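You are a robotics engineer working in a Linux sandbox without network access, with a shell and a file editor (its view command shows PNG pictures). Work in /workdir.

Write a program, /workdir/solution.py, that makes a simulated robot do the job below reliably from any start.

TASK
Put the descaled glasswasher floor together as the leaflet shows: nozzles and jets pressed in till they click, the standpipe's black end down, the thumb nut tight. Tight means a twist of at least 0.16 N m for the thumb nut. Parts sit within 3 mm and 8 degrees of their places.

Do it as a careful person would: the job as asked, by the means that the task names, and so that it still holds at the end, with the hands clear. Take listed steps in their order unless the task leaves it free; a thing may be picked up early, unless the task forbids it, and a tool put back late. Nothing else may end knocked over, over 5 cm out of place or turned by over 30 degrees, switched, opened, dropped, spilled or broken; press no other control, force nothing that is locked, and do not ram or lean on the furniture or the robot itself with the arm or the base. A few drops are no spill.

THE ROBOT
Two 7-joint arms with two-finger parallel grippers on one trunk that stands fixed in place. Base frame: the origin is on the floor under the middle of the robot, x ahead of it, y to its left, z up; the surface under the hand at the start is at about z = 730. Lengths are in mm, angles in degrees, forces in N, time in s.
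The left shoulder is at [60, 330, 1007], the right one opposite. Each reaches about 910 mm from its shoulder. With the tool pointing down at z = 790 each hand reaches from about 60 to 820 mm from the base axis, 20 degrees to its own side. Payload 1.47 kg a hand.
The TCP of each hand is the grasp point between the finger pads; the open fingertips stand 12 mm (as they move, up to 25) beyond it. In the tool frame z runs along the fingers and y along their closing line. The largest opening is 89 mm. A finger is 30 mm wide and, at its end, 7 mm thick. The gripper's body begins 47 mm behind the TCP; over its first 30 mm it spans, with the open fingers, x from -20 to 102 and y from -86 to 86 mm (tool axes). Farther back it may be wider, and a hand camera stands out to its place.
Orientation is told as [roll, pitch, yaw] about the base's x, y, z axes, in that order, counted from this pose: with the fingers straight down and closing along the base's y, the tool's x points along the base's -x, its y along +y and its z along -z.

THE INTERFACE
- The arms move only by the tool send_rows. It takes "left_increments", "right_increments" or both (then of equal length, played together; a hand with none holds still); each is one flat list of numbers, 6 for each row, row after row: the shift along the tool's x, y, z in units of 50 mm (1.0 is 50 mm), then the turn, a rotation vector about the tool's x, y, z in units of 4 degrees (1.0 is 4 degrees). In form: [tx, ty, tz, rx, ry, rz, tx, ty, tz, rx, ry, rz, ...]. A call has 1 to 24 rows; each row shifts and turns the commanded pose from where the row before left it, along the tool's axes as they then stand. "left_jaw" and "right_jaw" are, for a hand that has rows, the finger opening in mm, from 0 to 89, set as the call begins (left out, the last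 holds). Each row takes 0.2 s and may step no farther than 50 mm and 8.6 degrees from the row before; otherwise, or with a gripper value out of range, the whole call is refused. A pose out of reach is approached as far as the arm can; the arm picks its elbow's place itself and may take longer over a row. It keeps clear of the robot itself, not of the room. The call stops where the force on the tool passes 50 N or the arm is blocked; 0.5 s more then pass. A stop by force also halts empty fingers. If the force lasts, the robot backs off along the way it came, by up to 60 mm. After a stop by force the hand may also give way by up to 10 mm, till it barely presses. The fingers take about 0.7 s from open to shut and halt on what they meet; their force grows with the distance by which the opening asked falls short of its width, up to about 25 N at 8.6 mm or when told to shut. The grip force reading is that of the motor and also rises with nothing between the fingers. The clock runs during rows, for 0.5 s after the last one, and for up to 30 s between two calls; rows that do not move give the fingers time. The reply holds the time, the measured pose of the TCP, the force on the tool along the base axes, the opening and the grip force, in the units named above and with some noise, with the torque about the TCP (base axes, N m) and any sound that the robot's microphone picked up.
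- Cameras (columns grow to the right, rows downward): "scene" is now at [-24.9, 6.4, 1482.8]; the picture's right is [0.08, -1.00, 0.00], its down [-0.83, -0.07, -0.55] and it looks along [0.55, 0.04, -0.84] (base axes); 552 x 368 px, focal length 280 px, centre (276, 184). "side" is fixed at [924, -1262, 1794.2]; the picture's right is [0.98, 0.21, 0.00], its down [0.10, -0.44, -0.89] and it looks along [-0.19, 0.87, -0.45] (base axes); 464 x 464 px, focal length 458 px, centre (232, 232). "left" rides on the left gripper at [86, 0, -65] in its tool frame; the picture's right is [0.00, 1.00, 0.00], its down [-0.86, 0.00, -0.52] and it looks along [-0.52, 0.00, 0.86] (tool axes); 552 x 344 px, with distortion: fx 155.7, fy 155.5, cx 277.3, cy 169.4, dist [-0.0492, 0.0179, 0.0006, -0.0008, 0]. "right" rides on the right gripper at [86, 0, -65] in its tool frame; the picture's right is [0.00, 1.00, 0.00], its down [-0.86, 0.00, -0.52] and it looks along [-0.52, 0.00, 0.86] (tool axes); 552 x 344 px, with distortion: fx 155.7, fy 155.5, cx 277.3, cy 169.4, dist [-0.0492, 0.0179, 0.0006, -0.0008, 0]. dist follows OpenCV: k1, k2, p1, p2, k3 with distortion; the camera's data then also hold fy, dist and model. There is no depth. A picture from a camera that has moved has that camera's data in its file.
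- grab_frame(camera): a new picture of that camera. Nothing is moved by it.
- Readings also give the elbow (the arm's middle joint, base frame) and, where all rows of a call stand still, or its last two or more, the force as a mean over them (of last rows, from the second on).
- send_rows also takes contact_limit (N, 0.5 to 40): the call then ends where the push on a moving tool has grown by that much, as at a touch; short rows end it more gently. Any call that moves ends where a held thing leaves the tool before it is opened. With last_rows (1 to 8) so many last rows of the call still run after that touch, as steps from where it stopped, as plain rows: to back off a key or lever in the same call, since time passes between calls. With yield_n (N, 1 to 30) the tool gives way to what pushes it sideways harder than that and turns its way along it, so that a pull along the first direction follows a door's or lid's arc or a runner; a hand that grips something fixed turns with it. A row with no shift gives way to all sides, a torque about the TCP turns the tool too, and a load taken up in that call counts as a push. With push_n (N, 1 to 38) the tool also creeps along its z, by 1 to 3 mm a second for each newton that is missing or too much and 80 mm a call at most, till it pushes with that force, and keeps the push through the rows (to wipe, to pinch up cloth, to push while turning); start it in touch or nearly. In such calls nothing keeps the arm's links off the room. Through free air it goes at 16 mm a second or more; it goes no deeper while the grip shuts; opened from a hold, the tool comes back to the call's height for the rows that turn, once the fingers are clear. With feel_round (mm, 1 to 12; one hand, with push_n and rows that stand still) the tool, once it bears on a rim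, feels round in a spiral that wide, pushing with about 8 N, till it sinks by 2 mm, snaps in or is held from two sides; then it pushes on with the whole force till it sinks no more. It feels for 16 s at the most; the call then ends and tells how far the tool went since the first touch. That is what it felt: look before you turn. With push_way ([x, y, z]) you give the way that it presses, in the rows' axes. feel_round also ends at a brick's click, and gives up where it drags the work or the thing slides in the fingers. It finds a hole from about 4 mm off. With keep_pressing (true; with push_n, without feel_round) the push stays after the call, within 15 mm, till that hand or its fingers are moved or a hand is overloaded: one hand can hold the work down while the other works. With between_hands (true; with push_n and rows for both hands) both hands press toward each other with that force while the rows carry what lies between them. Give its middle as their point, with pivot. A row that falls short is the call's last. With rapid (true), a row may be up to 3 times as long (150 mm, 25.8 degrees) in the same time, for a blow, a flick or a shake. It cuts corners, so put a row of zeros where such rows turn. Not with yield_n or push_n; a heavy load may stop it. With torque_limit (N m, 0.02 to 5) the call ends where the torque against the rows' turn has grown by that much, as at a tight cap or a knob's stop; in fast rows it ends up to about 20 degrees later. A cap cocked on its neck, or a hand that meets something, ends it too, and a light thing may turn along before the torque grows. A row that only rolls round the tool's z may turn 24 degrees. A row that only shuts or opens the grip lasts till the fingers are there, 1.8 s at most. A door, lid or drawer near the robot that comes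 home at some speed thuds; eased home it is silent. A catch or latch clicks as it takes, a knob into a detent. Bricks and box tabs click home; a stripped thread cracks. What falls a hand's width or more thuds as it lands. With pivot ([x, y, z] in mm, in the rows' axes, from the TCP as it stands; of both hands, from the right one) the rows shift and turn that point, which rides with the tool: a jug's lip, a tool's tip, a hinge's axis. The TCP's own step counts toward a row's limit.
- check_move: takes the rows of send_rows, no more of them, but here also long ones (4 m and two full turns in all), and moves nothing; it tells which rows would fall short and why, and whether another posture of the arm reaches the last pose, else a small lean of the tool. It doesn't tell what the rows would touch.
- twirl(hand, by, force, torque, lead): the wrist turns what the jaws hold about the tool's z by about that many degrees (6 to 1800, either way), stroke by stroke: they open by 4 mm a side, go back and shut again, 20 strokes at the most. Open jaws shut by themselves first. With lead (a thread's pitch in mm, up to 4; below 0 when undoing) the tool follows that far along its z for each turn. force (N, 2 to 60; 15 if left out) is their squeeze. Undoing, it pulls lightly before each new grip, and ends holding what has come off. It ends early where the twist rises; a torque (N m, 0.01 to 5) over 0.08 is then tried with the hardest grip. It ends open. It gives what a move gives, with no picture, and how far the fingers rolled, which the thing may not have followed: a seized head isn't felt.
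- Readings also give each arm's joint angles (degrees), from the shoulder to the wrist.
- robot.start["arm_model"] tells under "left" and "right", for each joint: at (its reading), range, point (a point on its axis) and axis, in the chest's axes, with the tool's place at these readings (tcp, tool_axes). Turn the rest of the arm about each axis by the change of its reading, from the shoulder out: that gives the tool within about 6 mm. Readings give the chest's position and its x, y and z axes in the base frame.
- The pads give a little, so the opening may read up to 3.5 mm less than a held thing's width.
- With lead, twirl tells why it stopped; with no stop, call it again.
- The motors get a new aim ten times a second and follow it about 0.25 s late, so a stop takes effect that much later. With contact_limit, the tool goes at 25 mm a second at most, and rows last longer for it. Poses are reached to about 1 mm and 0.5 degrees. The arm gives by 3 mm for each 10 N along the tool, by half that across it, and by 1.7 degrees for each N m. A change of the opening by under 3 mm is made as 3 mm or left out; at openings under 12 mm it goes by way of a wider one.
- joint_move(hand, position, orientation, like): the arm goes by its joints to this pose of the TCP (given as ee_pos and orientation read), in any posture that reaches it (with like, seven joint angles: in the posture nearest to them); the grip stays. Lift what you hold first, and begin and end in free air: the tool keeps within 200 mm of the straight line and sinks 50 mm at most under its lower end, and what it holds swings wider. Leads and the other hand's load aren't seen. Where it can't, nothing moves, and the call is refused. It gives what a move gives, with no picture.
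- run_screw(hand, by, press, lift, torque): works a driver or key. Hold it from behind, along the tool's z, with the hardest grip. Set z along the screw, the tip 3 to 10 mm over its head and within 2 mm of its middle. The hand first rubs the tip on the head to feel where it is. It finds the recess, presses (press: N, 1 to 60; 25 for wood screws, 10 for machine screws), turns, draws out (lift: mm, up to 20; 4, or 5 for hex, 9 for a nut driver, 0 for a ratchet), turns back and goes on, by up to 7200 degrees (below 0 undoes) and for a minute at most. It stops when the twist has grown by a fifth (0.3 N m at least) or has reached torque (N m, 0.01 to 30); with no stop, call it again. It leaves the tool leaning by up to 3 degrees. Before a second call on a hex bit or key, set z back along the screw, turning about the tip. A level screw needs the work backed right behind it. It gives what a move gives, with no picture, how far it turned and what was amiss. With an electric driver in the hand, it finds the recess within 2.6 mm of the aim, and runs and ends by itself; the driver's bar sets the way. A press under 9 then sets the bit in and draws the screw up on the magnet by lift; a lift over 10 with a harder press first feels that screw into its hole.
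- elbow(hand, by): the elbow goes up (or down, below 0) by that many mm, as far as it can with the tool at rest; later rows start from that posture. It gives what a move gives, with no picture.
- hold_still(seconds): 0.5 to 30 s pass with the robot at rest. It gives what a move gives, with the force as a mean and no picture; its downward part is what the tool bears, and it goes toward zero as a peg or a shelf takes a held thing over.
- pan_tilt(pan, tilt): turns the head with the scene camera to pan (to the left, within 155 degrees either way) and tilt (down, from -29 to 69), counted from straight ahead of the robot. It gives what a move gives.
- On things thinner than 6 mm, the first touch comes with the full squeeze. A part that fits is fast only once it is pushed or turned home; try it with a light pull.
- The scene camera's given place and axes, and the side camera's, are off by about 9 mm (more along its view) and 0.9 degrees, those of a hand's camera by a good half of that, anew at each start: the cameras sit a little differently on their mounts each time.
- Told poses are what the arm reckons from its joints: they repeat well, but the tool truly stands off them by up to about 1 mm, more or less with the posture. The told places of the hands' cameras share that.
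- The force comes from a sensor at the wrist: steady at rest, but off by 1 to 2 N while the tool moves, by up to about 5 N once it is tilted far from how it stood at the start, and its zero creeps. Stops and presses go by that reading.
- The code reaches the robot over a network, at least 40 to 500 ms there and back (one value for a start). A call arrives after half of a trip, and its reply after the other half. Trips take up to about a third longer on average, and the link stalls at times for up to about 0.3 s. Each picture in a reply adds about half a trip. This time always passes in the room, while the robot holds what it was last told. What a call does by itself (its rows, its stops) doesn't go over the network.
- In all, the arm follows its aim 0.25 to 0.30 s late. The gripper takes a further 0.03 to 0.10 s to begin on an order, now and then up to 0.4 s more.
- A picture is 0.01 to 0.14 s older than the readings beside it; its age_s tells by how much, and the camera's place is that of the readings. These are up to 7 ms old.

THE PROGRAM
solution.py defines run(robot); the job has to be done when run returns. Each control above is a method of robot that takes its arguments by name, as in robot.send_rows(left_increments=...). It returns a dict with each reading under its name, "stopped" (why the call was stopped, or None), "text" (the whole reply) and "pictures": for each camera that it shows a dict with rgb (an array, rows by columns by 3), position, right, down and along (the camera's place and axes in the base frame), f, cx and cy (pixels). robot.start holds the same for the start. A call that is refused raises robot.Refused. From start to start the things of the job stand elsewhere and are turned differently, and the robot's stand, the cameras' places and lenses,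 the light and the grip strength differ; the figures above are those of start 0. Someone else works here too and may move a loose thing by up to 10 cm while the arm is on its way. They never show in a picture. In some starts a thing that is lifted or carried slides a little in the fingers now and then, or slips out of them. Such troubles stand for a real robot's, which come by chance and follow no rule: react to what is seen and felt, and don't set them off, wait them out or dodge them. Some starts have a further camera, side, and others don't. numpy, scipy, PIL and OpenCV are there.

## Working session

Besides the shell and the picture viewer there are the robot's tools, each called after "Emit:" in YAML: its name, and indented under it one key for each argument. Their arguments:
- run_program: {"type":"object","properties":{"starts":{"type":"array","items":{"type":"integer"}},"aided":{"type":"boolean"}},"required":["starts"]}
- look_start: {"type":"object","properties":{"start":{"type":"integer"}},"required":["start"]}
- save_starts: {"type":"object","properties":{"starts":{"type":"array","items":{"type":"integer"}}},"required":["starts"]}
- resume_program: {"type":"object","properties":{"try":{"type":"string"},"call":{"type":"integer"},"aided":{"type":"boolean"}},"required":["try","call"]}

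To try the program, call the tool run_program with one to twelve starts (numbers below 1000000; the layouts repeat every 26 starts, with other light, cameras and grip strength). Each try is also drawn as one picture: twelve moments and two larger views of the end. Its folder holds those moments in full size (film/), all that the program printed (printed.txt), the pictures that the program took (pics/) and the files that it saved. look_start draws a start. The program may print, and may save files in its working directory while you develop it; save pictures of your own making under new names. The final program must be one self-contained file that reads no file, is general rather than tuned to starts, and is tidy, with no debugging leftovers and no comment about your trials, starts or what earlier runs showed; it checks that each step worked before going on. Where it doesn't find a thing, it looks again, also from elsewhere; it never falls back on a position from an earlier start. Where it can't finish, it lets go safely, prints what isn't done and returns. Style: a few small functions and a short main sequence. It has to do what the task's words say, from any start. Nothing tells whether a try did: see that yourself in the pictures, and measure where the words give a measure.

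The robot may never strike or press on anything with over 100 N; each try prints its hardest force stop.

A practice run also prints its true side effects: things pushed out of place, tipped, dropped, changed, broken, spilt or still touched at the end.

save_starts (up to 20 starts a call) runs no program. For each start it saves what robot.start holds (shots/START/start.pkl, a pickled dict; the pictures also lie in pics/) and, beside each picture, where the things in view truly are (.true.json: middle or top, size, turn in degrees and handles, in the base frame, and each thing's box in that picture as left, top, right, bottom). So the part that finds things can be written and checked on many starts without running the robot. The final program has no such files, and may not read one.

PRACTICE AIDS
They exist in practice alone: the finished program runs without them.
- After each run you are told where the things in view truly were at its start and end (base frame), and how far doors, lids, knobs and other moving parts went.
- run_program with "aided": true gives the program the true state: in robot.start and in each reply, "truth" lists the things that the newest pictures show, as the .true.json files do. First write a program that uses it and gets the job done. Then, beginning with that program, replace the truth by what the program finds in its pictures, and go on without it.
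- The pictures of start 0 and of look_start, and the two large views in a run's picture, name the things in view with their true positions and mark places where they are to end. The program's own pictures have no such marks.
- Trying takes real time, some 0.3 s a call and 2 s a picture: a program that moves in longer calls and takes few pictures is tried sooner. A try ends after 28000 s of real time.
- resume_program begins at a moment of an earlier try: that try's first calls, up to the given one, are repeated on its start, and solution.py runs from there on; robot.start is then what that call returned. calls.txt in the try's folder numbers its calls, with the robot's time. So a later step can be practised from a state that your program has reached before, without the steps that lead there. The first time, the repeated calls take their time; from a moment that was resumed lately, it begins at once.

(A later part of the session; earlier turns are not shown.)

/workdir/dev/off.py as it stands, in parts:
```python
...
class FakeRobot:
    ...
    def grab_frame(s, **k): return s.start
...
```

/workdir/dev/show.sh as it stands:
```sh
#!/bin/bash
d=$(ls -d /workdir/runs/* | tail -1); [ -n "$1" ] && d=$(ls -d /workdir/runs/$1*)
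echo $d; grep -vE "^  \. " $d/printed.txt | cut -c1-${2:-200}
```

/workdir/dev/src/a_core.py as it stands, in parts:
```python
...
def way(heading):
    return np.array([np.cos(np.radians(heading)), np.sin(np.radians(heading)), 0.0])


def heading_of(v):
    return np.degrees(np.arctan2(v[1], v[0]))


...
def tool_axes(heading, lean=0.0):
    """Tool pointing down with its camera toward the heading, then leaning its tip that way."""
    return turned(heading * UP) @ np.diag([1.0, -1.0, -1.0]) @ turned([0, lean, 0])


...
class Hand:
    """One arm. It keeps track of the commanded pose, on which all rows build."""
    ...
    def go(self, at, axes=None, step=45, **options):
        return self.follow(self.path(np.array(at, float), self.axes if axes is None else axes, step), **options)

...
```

```bash
cd /workdir; dev/show.sh 022 900 | head -70
```

```text
/workdir/runs/022_start0
HELD [-0.27 -0.67 -0.36] 0.98 [-0.26  0.16 26.6 ]
STOP [ 2.98 -0.02 -0.2 ] [0.2 0.  0.5]
FEEL [ -1.2    0.64 -11.5 ] [ 1.2 -0.6  1.5] stopped in row 2 (right hand): it sank and bears again, or is held from two sides; the commanded pose is now the measured one
[ -1.19   0.74 -11.5 ]
    T glasswasher floor [465.0, 50.0, 799.0] -90.0 0
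    T wash arm [465.0, 50.0, 809.0] -85.0 0
    T rinse arm [466.0, 50.0, 840.0] 5.0 0
    T thrust washer [465.0, 50.0, 853.0] -62.0 0
31.5
HELD [-1.37  0.33 -0.22] 0.57 [-0.37 -0.08 28.2 ]
STOP [-0.42  0.53 -1.4 ] [-0.3 -0.4  0.4]
FEEL [-0.47  0.68 -1.9 ] [1.1 0.6 0.2] stopped in row 2 (right hand): it sank and bears again, or is held from two sides; the commanded pose is now the measured one
    T wash arm [465.0, 50.0, 809.0] -85.0 0
    T rinse arm [466.0, 50.0, 840.0] 5.0 0
['clock: 710.2', 'right_ee_pos: [464.1, 48.8, 889.7]', 'right_orientation: [-0.4, 0.4, 89.2]', 'right_contact_force: [0.4, 0.3, 0.3]', 'right_mean force: [0.3, 0.22, 0.27]', 'right_ft_torque: [-0.04, 0.06, 0.0]', 'right_opening: 47.1', 'right_grasp_force: 0.0', 'right_joint angles: [174.1, -34.4, -120.5, 102.0, -33.7, 63.3, 156.1]', 'right_elbow: [250.9, -304.0, 1234.0]', 'fingers rolled: 990.0', 'strokes: 7'] ['stopped', 'text', 'clock', 'chest position', 'chest axes', 'head pan, tilt', 'fingers rolled', 'strokes', 'truth', 'pictures']
    T glasswasher floor [465.0, 50.0, 799.0] -90.0 0
    T wash arm [465.0, 50.0, 809.0] -85.0 0
    T rinse arm [466.0, 50.0, 840.0] 5.0 0
    T thrust washer [465.0, 50.0, 853.0] -62.0 0
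['clock: 772.1', 'right_ee_pos: [464.5, 48.5, 885.5]', 'right_orientation: [0.5, 0.7, 89.1]', 'right_contact_force: [0.4, 0.1, 0.1]', 'right_mean force: [0.36, 0.14, 0.26]', 'right_ft_torque: [-0.02, 0.07, 0.0]', 'right_opening: 47.1', 'right_grasp_force: 0.0', 'right_joint angles: [174.2, -35.9, -120.1, 101.2, -34.3, 64.4, 156.3]', 'right_elbow: [256.9, -304.2, 1229.0]', 'fingers rolled: 900.0', 'strokes: 6'] ['stopped', 'text', 'clock', 'chest position', 'chest axes', 'head pan, tilt', 'fingers rolled', 'strokes', 'truth', 'pictures']
    T glasswasher floor [465.0, 50.0, 799.0] -90.0 0
    T wash arm [465.0, 50.0, 809.0] -85.0 0
    T rinse arm [466.0, 50.0, 840.0] 5.0 0
    T thrust washer [465.0, 50.0, 853.0] -62.0 0
['clock: 807.5', 'right_ee_pos: [464.7, 50.2, 883.2]', 'right_orientation: [-0.4, -0.6, -122.1]', 'right_contact_force: [0.2, -0.1, 0.0]', 'right_mean force: [0.13, -0.01, 0.02]', 'right_ft_torque: [0.01, 0.03, -0.01]', 'right_opening: 47.1', 'right_grasp_force: 0.0', 'right_joint angles: [165.3, -54.8, -100.2, 99.0, -55.2, 76.9, 18.8]', 'right_elbow: [309.9, -342.1, 1168.0]', 'fingers rolled: 259.0', 'strokes: 4', 'stopped: the twist at the wrist rose to the torque asked for'] ['stopped', 'text', 'clock', 'chest position', 'chest axes', 'head pan, tilt', 'fingers rolled', 'strokes', 'truth', 'pictures']
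    T glasswasher floor [465.0, 50.0, 799.0] -90.0 0
    T wash arm [465.0, 50.0, 809.0] -85.0 0
    T rinse arm [466.0, 50.0, 840.0] 5.0 0
    T thrust washer [465.0, 50.0, 853.0] -62.0 0
    T glasswasher floor [465.0, 50.0, 799.0] -90.0 0
    T wash arm [465.0, 50.0, 809.0] -85.0 0
    T rinse arm [466.0, 50.0, 840.0] 5.0 0
    T thrust washer [465.0, 50.0, 853.0] -62.0 0
    T wash arm [465.0, 50.0, 809.0] -85.0 0
    T rinse arm [465.0, 49.0, 841.0] -7.0 0
    T wash arm [465.0, 49.0, 809.0] -97.0 0
    T rinse arm [465.0, 49.0, 840.0] -18.0 0
```

```bash
cd /workdir/dev; cat > ex18.py <<'E'
import pickle
def run(robot):
    L, R = Hand(robot, 'left'), Hand(robot, 'right'); LOG = []; T = {}
    def snap(h):
        r = robot.grab_frame(camera=h.side)
        LOG.append((h.side, r['pictures'][h.side], h.opening, h.mount, h.mount_axes))
        for t in r['truth']: T[t['name'], tuple(t['centre'][:2])] = t
    for h, s in ((L, 1), (R, -1)):
        for y, lean in ((500, 0), (410, 30), (130, 30)):
            h.go([550, s * y, 950], tool_axes(-90 * s, lean), jaw=89); snap(h)
        c = np.array([t for t in T.values() if 'floor' in t['name']][0]['centre']); c[2] = 765
        az = heading_of(c - h.shoulder); c = c - 40 * way(az)
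        for dh in (-70, 70):
            axes = tool_axes(az + s * dh, 20)
            h.go(c - 250 * axes @ [-0.45, 0, 0.893] - axes @ h.mount, axes); snap(h)
        h.go([400, s * 400, 960], tool_axes(0, 0)); snap(h)
    pickle.dump((LOG, list(T.values())), open('survey.pkl', 'wb'))
E
cat src/a_core.py src/b_exp.py ex18.py > ../solution.py; echo "def trace(*a): pass" >> ../solution.py
```

```text
(no output)
```

Emit:
run_program:
  starts: [0,1,2,3,4,5,6,7,8,9,10,11]
  aided: true

```text
start 0: the program ran to its end; ended at 44 s after 28 calls; force stops 0; side effects: none; picture: runs/023_start0/film.png
truly, at the start (base frame, mm): glasswasher floor middle [465.0, 50.0, 799.0], turned -90.0 degrees; filter cup middle [341.0, -155.0, 750.0], turned -20.0 degrees; strainer lid middle [313.0, -319.0, 741.0], turned 163.0 degrees; filter cup middle [644.0, -157.0, 750.0], turned -60.0 degrees; strainer lid middle [592.0, -375.0, 741.0], turned 153.0 degrees; standpipe middle [507.0, -170.0, 759.0], turned 11.0 degrees; bearing bush middle [663.0, -34.0, 737.0], turned 78.0 degrees; wash arm middle [472.0, 266.0, 739.0], turned -3.0 degrees; spacer middle [399.0, -237.0, 737.0], turned 19.0 degrees; rinse arm middle [482.0, 343.0, 738.0], turned 1.0 degrees; thrust washer middle [622.0, -298.0, 734.0], turned -62.0 degrees; wash nozzle middle [440.0, 533.0, 740.0], turned 162.0 degrees; wash nozzle middle [619.0, 470.0, 740.0], turned 173.0 degrees; wash nozzle middle [310.0, 503.0, 740.0], turned -26.0 degrees; wash nozzle middle [597.0, 524.0, 740.0], turned -41.0 degrees; rinse jet middle [314.0, 362.0, 737.0], turned -102.0 degrees
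truly, at the end (base frame, mm): glasswasher floor middle [465.0, 50.0, 799.0], turned -90.0 degrees; filter cup middle [341.0, -155.0, 750.0], turned -20.0 degrees; strainer lid middle [313.0, -319.0, 741.0], turned 163.0 degrees; filter cup middle [644.0, -157.0, 750.0], turned -60.0 degrees; strainer lid middle [592.0, -375.0, 741.0], turned 153.0 degrees; standpipe middle [507.0, -170.0, 759.0], turned 11.0 degrees; bearing bush middle [663.0, -34.0, 737.0], turned 78.0 degrees; wash arm middle [472.0, 266.0, 739.0], turned -3.0 degrees; spacer middle [399.0, -237.0, 737.0], turned 19.0 degrees; rinse arm middle [482.0, 343.0, 738.0], turned 1.0 degrees; thrust washer middle [622.0, -298.0, 734.0], turned -62.0 degrees; wash nozzle middle [440.0, 533.0, 740.0], turned 162.0 degrees; wash nozzle middle [619.0, 470.0, 740.0], turned 173.0 degrees; wash nozzle middle [310.0, 503.0, 740.0], turned -26.0 degrees; wash nozzle middle [597.0, 524.0, 740.0], turned -41.0 degrees; rinse jet middle [314.0, 362.0, 737.0], turned -102.0 degrees

start 1: the program ran to its end; ended at 50 s after 28 calls; force stops 0; side effects: none; picture: runs/023_start1/film.png
truly, at the start (base frame, mm): glasswasher floor middle [615.0, 50.0, 799.0], turned -90.0 degrees; filter cup middle [512.0, -177.0, 750.0], turned 142.0 degrees; strainer lid middle [747.0, -227.0, 741.0], turned 22.0 degrees; filter cup middle [601.0, -165.0, 750.0], turned 7.0 degrees; strainer lid middle [638.0, -349.0, 741.0], turned 43.0 degrees; standpipe middle [675.0, -452.0, 759.0], turned 82.0 degrees; bearing bush middle [432.0, -98.0, 737.0], turned -155.0 degrees; wash arm middle [576.0, 264.0, 739.0], turned -2.0 degrees; spacer middle [774.0, -134.0, 737.0], turned 13.0 degrees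; rinse arm middle [615.0, 333.0, 738.0], turned 0.0 degrees; thrust washer middle [763.0, -425.0, 734.0], turned 155.0 degrees; wash nozzle middle [857.0, 411.0, 740.0], turned -116.0 degrees; wash nozzle middle [488.0, 517.0, 740.0], turned 75.0 degrees; wash nozzle middle [744.0, 542.0, 740.0], turned 85.0 degrees; wash nozzle middle [766.0, 452.0, 740.0], turned 18.0 degrees; rinse jet middle [533.0, 499.0, 737.0], turned 126.0 degrees
truly, at the end (base frame, mm): glasswasher floor middle [615.0, 50.0, 799.0], turned -90.0 degrees; filter cup middle [512.0, -177.0, 750.0], turned 142.0 degrees; strainer lid middle [747.0, -227.0, 741.0], turned 22.0 degrees; filter cup middle [601.0, -165.0, 750.0], turned 7.0 degrees; strainer lid middle [638.0, -349.0, 741.0], turned 43.0 degrees; standpipe middle [675.0, -452.0, 759.0], turned 82.0 degrees; bearing bush middle [432.0, -98.0, 737.0], turned -155.0 degrees; wash arm middle [576.0, 264.0, 739.0], turned -2.0 degrees; spacer middle [774.0, -134.0, 737.0], turned 13.0 degrees; rinse arm middle [615.0, 333.0, 738.0], turned 0.0 degrees; thrust washer middle [763.0, -425.0, 734.0], turned 155.0 degrees; wash nozzle middle [488.0, 517.0, 740.0], turned 75.0 degrees; rinse jet middle [533.0, 499.0, 737.0], turned 126.0 degrees; rinse jet middle [621.0, 571.0, 737.0], turned 35.0 degrees; rinse jet middle [575.0, 375.0, 737.0], turned 129.0 degrees; thumb nut middle [556.0, -332.0, 738.0], turned 72.0 degrees

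start 2: the program ran to its end; ended at 39 s after 28 calls; force stops 0; side effects: none; picture: runs/023_start2/film.png
truly, at the start (base frame, mm): glasswasher floor middle [658.0, -9.0, 799.0], turned -88.0 degrees; filter cup middle [711.0, -441.0, 750.0], turned -69.0 degrees; strainer lid middle [594.0, -459.0, 741.0], turned 148.0 degrees; filter cup middle [568.0, -237.0, 750.0], turned -72.0 degrees; strainer lid middle [461.0, -260.0, 741.0], turned -17.0 degrees; standpipe middle [559.0, -314.0, 759.0], turned -46.0 degrees; bearing bush middle [667.0, -214.0, 737.0], turned 113.0 degrees; wash arm middle [626.0, 205.0, 739.0], turned -1.0 degrees; spacer middle [830.0, -349.0, 737.0], turned 104.0 degrees; rinse arm middle [578.0, 268.0, 738.0], turned 2.0 degrees; thrust washer middle [736.0, -327.0, 734.0], turned -2.0 degrees; wash nozzle middle [670.0, 553.0, 740.0], turned 103.0 degrees; wash nozzle middle [593.0, 494.0, 740.0], turned 118.0 degrees; wash nozzle middle [790.0, 294.0, 740.0], turned 171.0 degrees; wash nozzle middle [639.0, 481.0, 740.0], turned 140.0 degrees; rinse jet middle [464.0, 361.0, 737.0], turned -98.0 degrees
truly, at the end (base frame, mm): glasswasher floor middle [658.0, -9.0, 799.0], turned -88.0 degrees; filter cup middle [711.0, -441.0, 750.0], turned -69.0 degrees; strainer lid middle [594.0, -459.0, 741.0], turned 148.0 degrees; filter cup middle [568.0, -237.0, 750.0], turned -72.0 degrees; strainer lid middle [461.0, -260.0, 741.0], turned -17.0 degrees; standpipe middle [559.0, -314.0, 759.0], turned -46.0 degrees; bearing bush middle [667.0, -214.0, 737.0], turned 113.0 degrees; wash arm middle [626.0, 205.0, 739.0], turned -1.0 degrees; spacer middle [830.0, -349.0, 737.0], turned 104.0 degrees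; rinse arm middle [578.0, 268.0, 738.0], turned 2.0 degrees; thrust washer middle [736.0, -327.0, 734.0], turned -2.0 degrees; wash nozzle middle [593.0, 494.0, 740.0], turned 118.0 degrees; rinse jet middle [464.0, 361.0, 737.0], turned -98.0 degrees; rinse jet middle [426.0, 372.0, 737.0], turned 12.0 degrees; rinse jet middle [450.0, 405.0, 737.0], turned -13.0 degrees; thumb nut middle [860.0, -217.0, 738.0], turned 12.0 degrees

start 3: the program crashed; ended at 7 s after 5 calls; force stops 0; side effects: none; picture: runs/023_start3/film.png
truly, at the start (base frame, mm): glasswasher floor middle [515.0, 79.0, 799.0], turned 0.0 degrees; filter cup middle [494.0, -257.0, 750.0], turned -118.0 degrees; strainer lid middle [577.0, -371.0, 741.0], turned 176.0 degrees; filter cup middle [487.0, -357.0, 750.0], turned 11.0 degrees; strainer lid middle [503.0, -151.0, 741.0], turned -75.0 degrees; standpipe middle [421.0, -348.0, 759.0], turned 87.0 degrees; bearing bush middle [605.0, -198.0, 737.0], turned -9.0 degrees; wash arm middle [739.0, 150.0, 739.0], turned -84.0 degrees; spacer middle [429.0, -166.0, 737.0], turned 108.0 degrees; rinse arm middle [527.0, 295.0, 738.0], turned 0.0 degrees; thrust washer middle [491.0, -424.0, 734.0], turned 162.0 degrees; wash nozzle middle [472.0, 354.0, 740.0], turned -123.0 degrees; wash nozzle middle [623.0, 365.0, 740.0], turned 92.0 degrees; wash nozzle middle [760.0, 458.0, 740.0], turned 28.0 degrees; wash nozzle middle [727.0, 528.0, 740.0], turned 34.0 degrees; rinse jet middle [572.0, 540.0, 737.0], turned 46.0 degrees
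truly, at the end (base frame, mm): glasswasher floor middle [515.0, 79.0, 799.0], turned 0.0 degrees; filter cup middle [494.0, -257.0, 750.0], turned -118.0 degrees; strainer lid middle [577.0, -371.0, 741.0], turned 176.0 degrees; filter cup middle [487.0, -357.0, 750.0], turned 11.0 degrees; strainer lid middle [503.0, -151.0, 741.0], turned -75.0 degrees; standpipe middle [421.0, -348.0, 759.0], turned 87.0 degrees; bearing bush middle [605.0, -198.0, 737.0], turned -9.0 degrees; wash arm middle [739.0, 150.0, 739.0], turned -84.0 degrees; spacer middle [429.0, -166.0, 737.0], turned 108.0 degrees; rinse arm middle [527.0, 295.0, 738.0], turned 0.0 degrees; thrust washer middle [491.0, -424.0, 734.0], turned 162.0 degrees; wash nozzle middle [472.0, 354.0, 740.0], turned -123.0 degrees; wash nozzle middle [623.0, 365.0, 740.0], turned 92.0 degrees; wash nozzle middle [760.0, 458.0, 740.0], turned 28.0 degrees; wash nozzle middle [727.0, 528.0, 740.0], turned 34.0 degrees; rinse jet middle [572.0, 540.0, 737.0], turned 46.0 degrees
Traceback (most recent call last):
  File "solution.py", line 367, in run
    h.go([550, s * y, 950], tool_axes(-90 * s, lean), jaw=89); snap(h)
    ~~~~^^^^^^^^^^^^^^^^^^^^^^^^^^^^^^^^^^^^^^^^^^^^^^^^^^^^^
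  File "solution.py", line 225, in go
    return self.follow(self.path(np.array(at, float), self.axes if axes is None else axes, step), **options)
           ~~~~~~~~~~~^^^^^^^^^^^^^^^^^^^^^^^^^^^^^^^^^^^^^^^^^^^^^^^^^^^^^^^^^^^^^^^^^^^^^^^^^^^^^^^^^^^^^^
  File "solution.py", line 206, in follow
    raise Trouble(self.reply['stopped'] or 'out of reach')
<run_path>.Trouble: out of reach

start 4: the program ran to its end; ended at 52 s after 28 calls; force stops 0; side effects: none; picture: runs/023_start4/film.png
truly, at the start (base frame, mm): glasswasher floor middle [550.0, -41.0, 799.0], turned -89.0 degrees; filter cup middle [623.0, -343.0, 750.0], turned 109.0 degrees; strainer lid middle [726.0, -505.0, 741.0], turned 150.0 degrees; filter cup middle [569.0, -260.0, 750.0], turned 9.0 degrees; strainer lid middle [519.0, -521.0, 741.0], turned -102.0 degrees; standpipe middle [791.0, -425.0, 759.0], turned 8.0 degrees; bearing bush middle [441.0, -266.0, 737.0], turned 180.0 degrees; wash arm middle [536.0, 159.0, 739.0], turned 1.0 degrees; spacer middle [471.0, -422.0, 737.0], turned 119.0 degrees; rinse arm middle [565.0, 233.0, 738.0], turned 0.0 degrees; thrust washer middle [588.0, -414.0, 734.0], turned 11.0 degrees; wash nozzle middle [401.0, 275.0, 740.0], turned -114.0 degrees; wash nozzle middle [366.0, 54.0, 740.0], turned -33.0 degrees; wash nozzle middle [761.0, 398.0, 740.0], turned -61.0 degrees; rinse jet middle [527.0, 435.0, 737.0], turned -121.0 degrees; rinse jet middle [410.0, 369.0, 737.0], turned -33.0 degrees
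truly, at the end (base frame, mm): glasswasher floor middle [550.0, -41.0, 799.0], turned -89.0 degrees; filter cup middle [623.0, -343.0, 750.0], turned 109.0 degrees; strainer lid middle [726.0, -505.0, 741.0], turned 150.0 degrees; filter cup middle [569.0, -260.0, 750.0], turned 9.0 degrees; strainer lid middle [519.0, -521.0, 741.0], turned -102.0 degrees; standpipe middle [791.0, -425.0, 759.0], turned 8.0 degrees; bearing bush middle [441.0, -266.0, 737.0], turned 180.0 degrees; wash arm middle [536.0, 159.0, 739.0], turned 1.0 degrees; spacer middle [471.0, -422.0, 737.0], turned 119.0 degrees; rinse arm middle [565.0, 233.0, 738.0], turned 0.0 degrees; thrust washer middle [588.0, -414.0, 734.0], turned 11.0 degrees; wash nozzle middle [401.0, 275.0, 740.0], turned -114.0 degrees; wash nozzle middle [366.0, 54.0, 740.0], turned -33.0 degrees; rinse jet middle [527.0, 435.0, 737.0], turned -121.0 degrees; rinse jet middle [410.0, 369.0, 737.0], turned -33.0 degrees; thumb nut middle [434.0, -533.0, 738.0], turned 0.0 degrees

start 5: the program ran to its end; ended at 37 s after 28 calls; force stops 0; side effects: none; picture: runs/023_start5/film.png
truly, at the start (base frame, mm): glasswasher floor middle [638.0, 44.0, 799.0], turned -90.0 degrees; filter cup middle [732.0, -188.0, 750.0], turned -73.0 degrees; strainer lid middle [650.0, -337.0, 741.0], turned 165.0 degrees; filter cup middle [482.0, -294.0, 750.0], turned -86.0 degrees; strainer lid middle [849.0, -233.0, 741.0], turned -170.0 degrees; standpipe middle [555.0, -198.0, 759.0], turned 13.0 degrees; bearing bush middle [616.0, -222.0, 737.0], turned -143.0 degrees; wash arm middle [609.0, 265.0, 739.0], turned -4.0 degrees; spacer middle [713.0, -369.0, 737.0], turned -71.0 degrees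; rinse arm middle [633.0, 349.0, 738.0], turned -2.0 degrees; thrust washer middle [462.0, -161.0, 734.0], turned -51.0 degrees; wash nozzle middle [448.0, 524.0, 740.0], turned 121.0 degrees; wash nozzle middle [458.0, 371.0, 740.0], turned 170.0 degrees; wash nozzle middle [539.0, 551.0, 740.0], turned 40.0 degrees; wash nozzle middle [786.0, 570.0, 740.0], turned 30.0 degrees; rinse jet middle [454.0, 434.0, 737.0], turned 155.0 degrees
truly, at the end (base frame, mm): glasswasher floor middle [638.0, 44.0, 799.0], turned -90.0 degrees; filter cup middle [732.0, -188.0, 750.0], turned -73.0 degrees; strainer lid middle [650.0, -337.0, 741.0], turned 165.0 degrees; filter cup middle [482.0, -294.0, 750.0], turned -86.0 degrees; strainer lid middle [849.0, -233.0, 741.0], turned -170.0 degrees; standpipe middle [555.0, -198.0, 759.0], turned 13.0 degrees; bearing bush middle [616.0, -222.0, 737.0], turned -143.0 degrees; wash arm middle [609.0, 265.0, 739.0], turned -4.0 degrees; spacer middle [713.0, -369.0, 737.0], turned -71.0 degrees; rinse arm middle [633.0, 349.0, 738.0], turned -2.0 degrees; thrust washer middle [462.0, -161.0, 734.0], turned -51.0 degrees; wash nozzle middle [448.0, 524.0, 740.0], turned 121.0 degrees; wash nozzle middle [458.0, 371.0, 740.0], turned 170.0 degrees; wash nozzle middle [539.0, 551.0, 740.0], turned 40.0 degrees; rinse jet middle [454.0, 434.0, 737.0], turned 155.0 degrees; rinse jet middle [454.0, 202.0, 737.0], turned 34.0 degrees

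start 6: the program ran to its end; ended at 42 s after 28 calls; force stops 0; side effects: none; picture: runs/023_start6/film.png
truly, at the start (base frame, mm): glasswasher floor middle [503.0, 5.0, 799.0], turned 3.0 degrees; filter cup middle [492.0, -470.0, 750.0], turned 176.0 degrees; strainer lid middle [440.0, -342.0, 741.0], turned 145.0 degrees; filter cup middle [649.0, -256.0, 750.0], turned 133.0 degrees; strainer lid middle [729.0, -385.0, 741.0], turned -150.0 degrees; standpipe middle [453.0, -234.0, 759.0], turned 59.0 degrees; bearing bush middle [375.0, -245.0, 737.0], turned -156.0 degrees; wash arm middle [544.0, 206.0, 739.0], turned 6.0 degrees; spacer middle [666.0, -185.0, 737.0], turned -177.0 degrees; rinse arm middle [509.0, 278.0, 738.0], turned 0.0 degrees; thrust washer middle [356.0, -364.0, 734.0], turned -50.0 degrees; wash nozzle middle [452.0, 470.0, 740.0], turned 66.0 degrees; wash nozzle middle [721.0, 458.0, 740.0], turned 179.0 degrees; wash nozzle middle [499.0, 322.0, 740.0], turned -82.0 degrees; wash nozzle middle [502.0, 502.0, 740.0], turned 101.0 degrees; rinse jet middle [328.0, 412.0, 737.0], turned -153.0 degrees
truly, at the end (base frame, mm): glasswasher floor middle [503.0, 5.0, 799.0], turned 3.0 degrees; filter cup middle [492.0, -470.0, 750.0], turned 176.0 degrees; strainer lid middle [440.0, -342.0, 741.0], turned 145.0 degrees; filter cup middle [649.0, -256.0, 750.0], turned 133.0 degrees; strainer lid middle [729.0, -385.0, 741.0], turned -150.0 degrees; standpipe middle [453.0, -234.0, 759.0], turned 59.0 degrees; bearing bush middle [375.0, -245.0, 737.0], turned -156.0 degrees; wash arm middle [544.0, 206.0, 739.0], turned 6.0 degrees; spacer middle [666.0, -185.0, 737.0], turned -177.0 degrees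; rinse arm middle [509.0, 278.0, 738.0], turned 0.0 degrees; thrust washer middle [356.0, -364.0, 734.0], turned -50.0 degrees; wash nozzle middle [452.0, 470.0, 740.0], turned 66.0 degrees; wash nozzle middle [499.0, 322.0, 740.0], turned -82.0 degrees; wash nozzle middle [502.0, 502.0, 740.0], turned 101.0 degrees; rinse jet middle [328.0, 412.0, 737.0], turned -153.0 degrees; rinse jet middle [361.0, 208.0, 737.0], turned -34.0 degrees

start 7: the program ran to its end; ended at 39 s after 28 calls; force stops 0; side effects: none; picture: runs/023_start7/film.png
truly, at the start (base frame, mm): glasswasher floor middle [694.0, -11.0, 799.0], turned -175.0 degrees; filter cup middle [613.0, -255.0, 750.0], turned -177.0 degrees; strainer lid middle [461.0, -444.0, 741.0], turned -5.0 degrees; filter cup middle [805.0, -217.0, 750.0], turned 45.0 degrees; strainer lid middle [600.0, -380.0, 741.0], turned 167.0 degrees; standpipe middle [548.0, -278.0, 759.0], turned -154.0 degrees; bearing bush middle [864.0, -440.0, 737.0], turned -70.0 degrees; wash arm middle [642.0, 209.0, 739.0], turned -5.0 degrees; spacer middle [707.0, -245.0, 737.0], turned 0.0 degrees; rinse arm middle [601.0, 292.0, 738.0], turned 3.0 degrees; thrust washer middle [523.0, -204.0, 734.0], turned 169.0 degrees; wash nozzle middle [669.0, 475.0, 740.0], turned -151.0 degrees; wash nozzle middle [790.0, 384.0, 740.0], turned 86.0 degrees; wash nozzle middle [498.0, 502.0, 740.0], turned 3.0 degrees; wash nozzle middle [593.0, 534.0, 740.0], turned -74.0 degrees; rinse jet middle [444.0, 360.0, 737.0], turned 149.0 degrees
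truly, at the end (base frame, mm): glasswasher floor middle [694.0, -11.0, 799.0], turned -175.0 degrees; filter cup middle [613.0, -255.0, 750.0], turned -177.0 degrees; strainer lid middle [461.0, -444.0, 741.0], turned -5.0 degrees; filter cup middle [805.0, -217.0, 750.0], turned 45.0 degrees; strainer lid middle [600.0, -380.0, 741.0], turned 167.0 degrees; standpipe middle [548.0, -278.0, 759.0], turned -154.0 degrees; bearing bush middle [864.0, -440.0, 737.0], turned -70.0 degrees; wash arm middle [642.0, 209.0, 739.0], turned -5.0 degrees; rinse arm middle [601.0, 292.0, 738.0], turned 3.0 degrees; thrust washer middle [523.0, -204.0, 734.0], turned 169.0 degrees; wash nozzle middle [498.0, 502.0, 740.0], turned 3.0 degrees; wash nozzle middle [593.0, 534.0, 740.0], turned -74.0 degrees; rinse jet middle [444.0, 360.0, 737.0], turned 149.0 degrees; rinse jet middle [459.0, 453.0, 737.0], turned -70.0 degrees; rinse jet middle [452.0, 120.0, 737.0], turned 53.0 degrees; thumb nut middle [451.0, -142.0, 738.0], turned -5.0 degrees

start 8: the program ran to its end; ended at 37 s after 28 calls; force stops 0; side effects: none; picture: runs/023_start8/film.png
truly, at the start (base frame, mm): glasswasher floor middle [666.0, 44.0, 799.0], turned -91.0 degrees; filter cup middle [805.0, -257.0, 750.0], turned -5.0 degrees; strainer lid middle [613.0, -348.0, 741.0], turned -111.0 degrees; filter cup middle [742.0, -415.0, 750.0], turned -163.0 degrees; strainer lid middle [586.0, -168.0, 741.0], turned -71.0 degrees; standpipe middle [856.0, -123.0, 759.0], turned -86.0 degrees; bearing bush middle [605.0, -243.0, 737.0], turned -83.0 degrees; wash arm middle [693.0, 253.0, 739.0], turned -3.0 degrees; spacer middle [522.0, -307.0, 737.0], turned 83.0 degrees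; rinse arm middle [649.0, 325.0, 738.0], turned 0.0 degrees; thrust washer middle [705.0, -314.0, 734.0], turned 75.0 degrees; wash nozzle middle [726.0, 547.0, 740.0], turned 146.0 degrees; wash nozzle middle [843.0, 511.0, 740.0], turned -178.0 degrees; wash nozzle middle [621.0, 556.0, 740.0], turned -135.0 degrees; rinse jet middle [516.0, 431.0, 737.0], turned -173.0 degrees; rinse jet middle [487.0, 270.0, 737.0], turned -67.0 degrees
truly, at the end (base frame, mm): glasswasher floor middle [666.0, 44.0, 799.0], turned -91.0 degrees; filter cup middle [805.0, -257.0, 750.0], turned -5.0 degrees; strainer lid middle [613.0, -348.0, 741.0], turned -111.0 degrees; filter cup middle [742.0, -415.0, 750.0], turned -163.0 degrees; strainer lid middle [586.0, -168.0, 741.0], turned -71.0 degrees; bearing bush middle [605.0, -243.0, 737.0], turned -83.0 degrees; wash arm middle [693.0, 253.0, 739.0], turned -3.0 degrees; spacer middle [522.0, -307.0, 737.0], turned 83.0 degrees; rinse arm middle [649.0, 325.0, 738.0], turned 0.0 degrees; wash nozzle middle [621.0, 556.0, 740.0], turned -135.0 degrees; rinse jet middle [516.0, 431.0, 737.0], turned -173.0 degrees; rinse jet middle [487.0, 270.0, 737.0], turned -67.0 degrees; rinse jet middle [493.0, 205.0, 737.0], turned -177.0 degrees; thumb nut middle [546.0, -234.0, 738.0], turned -176.0 degrees; nozzle holder middle [660.0, 435.0, 737.0], turned -90.0 degrees

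start 9: the program ran to its end; ended at 49 s after 28 calls; force stops 0; side effects: none; picture: runs/023_start9/film.png
truly, at the start (base frame, mm): glasswasher floor middle [692.0, -94.0, 799.0], turned 0.0 degrees; filter cup middle [494.0, -194.0, 750.0], turned -175.0 degrees; strainer lid middle [621.0, -302.0, 741.0], turned -78.0 degrees; filter cup middle [810.0, -307.0, 750.0], turned -116.0 degrees; strainer lid middle [525.0, -475.0, 741.0], turned -163.0 degrees; standpipe middle [595.0, -392.0, 759.0], turned -45.0 degrees; bearing bush middle [657.0, -391.0, 737.0], turned -165.0 degrees; wash arm middle [663.0, 107.0, 739.0], turned -174.0 degrees; spacer middle [545.0, -274.0, 737.0], turned 29.0 degrees; rinse arm middle [665.0, 233.0, 738.0], turned 0.0 degrees; thrust washer middle [691.0, -292.0, 734.0], turned 117.0 degrees; wash nozzle middle [833.0, 384.0, 740.0], turned -47.0 degrees; wash nozzle middle [665.0, 509.0, 740.0], turned -129.0 degrees; wash nozzle middle [622.0, 187.0, 740.0], turned 4.0 degrees; rinse jet middle [488.0, 359.0, 737.0], turned 13.0 degrees; rinse jet middle [655.0, 460.0, 737.0], turned -168.0 degrees
truly, at the end (base frame, mm): glasswasher floor middle [692.0, -94.0, 799.0], turned 0.0 degrees; filter cup middle [494.0, -194.0, 750.0], turned -175.0 degrees; strainer lid middle [621.0, -302.0, 741.0], turned -78.0 degrees; filter cup middle [810.0, -307.0, 750.0], turned -116.0 degrees; strainer lid middle [525.0, -475.0, 741.0], turned -163.0 degrees; standpipe middle [595.0, -392.0, 759.0], turned -45.0 degrees; bearing bush middle [657.0, -391.0, 737.0], turned -165.0 degrees; wash arm middle [663.0, 107.0, 739.0], turned -174.0 degrees; spacer middle [545.0, -274.0, 737.0], turned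 29.0 degrees; rinse arm middle [665.0, 233.0, 738.0], turned 0.0 degrees; thrust washer middle [691.0, -292.0, 734.0], turned 117.0 degrees; wash nozzle middle [622.0, 187.0, 740.0], turned 4.0 degrees; rinse jet middle [488.0, 359.0, 737.0], turned 13.0 degrees; thumb nut middle [605.0, -496.0, 738.0], turned -155.0 degrees; nozzle holder middle [660.0, 335.0, 737.0], turned -90.0 degrees; player front shell middle [525.0, 746.0, 737.0], turned 0.0 degrees

start 10: the program crashed; ended at 18 s after 13 calls; force stops 0; side effects: none; picture: runs/023_start10/film.png
truly, at the start (base frame, mm): glasswasher floor middle [654.0, -41.0, 799.0], turned -90.0 degrees; filter cup middle [524.0, -371.0, 750.0], turned 86.0 degrees; strainer lid middle [488.0, -495.0, 741.0], turned 166.0 degrees; filter cup middle [795.0, -397.0, 750.0], turned -98.0 degrees; strainer lid middle [539.0, -252.0, 741.0], turned 0.0 degrees; standpipe middle [682.0, -285.0, 759.0], turned -158.0 degrees; bearing bush middle [571.0, -452.0, 737.0], turned 3.0 degrees; wash arm middle [631.0, 154.0, 739.0], turned 3.0 degrees; spacer middle [437.0, -213.0, 737.0], turned -49.0 degrees; rinse arm middle [579.0, 236.0, 738.0], turned -1.0 degrees; thrust washer middle [740.0, -286.0, 734.0], turned 152.0 degrees; wash nozzle middle [498.0, 461.0, 740.0], turned 37.0 degrees; wash nozzle middle [825.0, 263.0, 740.0], turned 116.0 degrees; wash nozzle middle [446.0, 402.0, 740.0], turned -64.0 degrees; wash nozzle middle [702.0, 418.0, 740.0], turned -104.0 degrees; rinse jet middle [637.0, 431.0, 737.0], turned 112.0 degrees
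truly, at the end (base frame, mm): glasswasher floor middle [654.0, -41.0, 799.0], turned -90.0 degrees; filter cup middle [524.0, -371.0, 750.0], turned 86.0 degrees; strainer lid middle [488.0, -495.0, 741.0], turned 166.0 degrees; filter cup middle [795.0, -397.0, 750.0], turned -98.0 degrees; strainer lid middle [539.0, -252.0, 741.0], turned 0.0 degrees; standpipe middle [682.0, -285.0, 759.0], turned -158.0 degrees; bearing bush middle [571.0, -452.0, 737.0], turned 3.0 degrees; wash arm middle [631.0, 154.0, 739.0], turned 3.0 degrees; spacer middle [437.0, -213.0, 737.0], turned -49.0 degrees; rinse arm middle [579.0, 236.0, 738.0], turned -1.0 degrees; thrust washer middle [740.0, -286.0, 734.0], turned 152.0 degrees; wash nozzle middle [498.0, 461.0, 740.0], turned 37.0 degrees; wash nozzle middle [825.0, 263.0, 740.0], turned 116.0 degrees; wash nozzle middle [446.0, 402.0, 740.0], turned -64.0 degrees; wash nozzle middle [702.0, 418.0, 740.0], turned -104.0 degrees; rinse jet middle [637.0, 431.0, 737.0], turned 112.0 degrees
Traceback (most recent call last):
  File "solution.py", line 372, in run
    h.go(c - 250 * axes @ [-0.45, 0, 0.893] - axes @ h.mount, axes); snap(h)
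    ~~~~^^^^^^^^^^^^^^^^^^^^^^^^^^^^^^^^^^^^^^^^^^^^^^^^^^^^^^^^^^^
  File "solution.py", line 225, in go
    return self.follow(self.path(np.array(at, float), self.axes if axes is None else axes, step), **options)
           ~~~~~~~~~~~^^^^^^^^^^^^^^^^^^^^^^^^^^^^^^^^^^^^^^^^^^^^^^^^^^^^^^^^^^^^^^^^^^^^^^^^^^^^^^^^^^^^^^
  File "solution.py", line 206, in follow
    raise Trouble(self.reply['stopped'] or 'out of reach')
<run_path>.Trouble: out of reach

start 11: the program ran to its end; ended at 43 s after 28 calls; force stops 0; side effects: none; picture: runs/023_start11/film.png
truly, at the start (base frame, mm): glasswasher floor middle [615.0, -100.0, 799.0], turned -90.0 degrees; filter cup middle [465.0, -355.0, 750.0], turned -69.0 degrees; strainer lid middle [687.0, -520.0, 741.0], turned 143.0 degrees; filter cup middle [562.0, -358.0, 750.0], turned 23.0 degrees; strainer lid middle [785.0, -353.0, 741.0], turned 2.0 degrees; standpipe middle [530.0, -487.0, 759.0], turned 178.0 degrees; bearing bush middle [695.0, -324.0, 737.0], turned -175.0 degrees; wash arm middle [594.0, 109.0, 739.0], turned 5.0 degrees; spacer middle [423.0, -191.0, 737.0], turned -119.0 degrees; rinse arm middle [714.0, 182.0, 738.0], turned 0.0 degrees; thrust washer middle [586.0, -421.0, 734.0], turned -94.0 degrees; wash nozzle middle [553.0, 374.0, 739.0], turned -3.0 degrees; wash nozzle middle [555.0, 195.0, 740.0], turned -159.0 degrees; wash nozzle middle [487.0, 366.0, 740.0], turned -91.0 degrees; rinse jet middle [457.0, 193.0, 737.0], turned 48.0 degrees; thumb nut middle [644.0, -332.0, 738.0], turned -5.0 degrees
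truly, at the end (base frame, mm): glasswasher floor middle [615.0, -100.0, 799.0], turned -90.0 degrees; filter cup middle [465.0, -355.0, 750.0], turned -69.0 degrees; strainer lid middle [687.0, -520.0, 741.0], turned 143.0 degrees; filter cup middle [562.0, -358.0, 750.0], turned 23.0 degrees; strainer lid middle [785.0, -353.0, 741.0], turned 2.0 degrees; standpipe middle [530.0, -487.0, 759.0], turned 178.0 degrees; bearing bush middle [695.0, -324.0, 737.0], turned -175.0 degrees; wash arm middle [594.0, 109.0, 739.0], turned 5.0 degrees; spacer middle [423.0, -191.0, 737.0], turned -119.0 degrees; rinse arm middle [714.0, 182.0, 738.0], turned 0.0 degrees; thrust washer middle [586.0, -421.0, 734.0], turned -94.0 degrees; wash nozzle middle [553.0, 374.0, 739.0], turned -3.0 degrees; wash nozzle middle [555.0, 195.0, 740.0], turned -159.0 degrees; wash nozzle middle [487.0, 366.0, 740.0], turned -91.0 degrees; rinse jet middle [613.0, 387.0, 737.0], turned 138.0 degrees; rinse jet middle [457.0, 193.0, 737.0], turned 48.0 degrees
```

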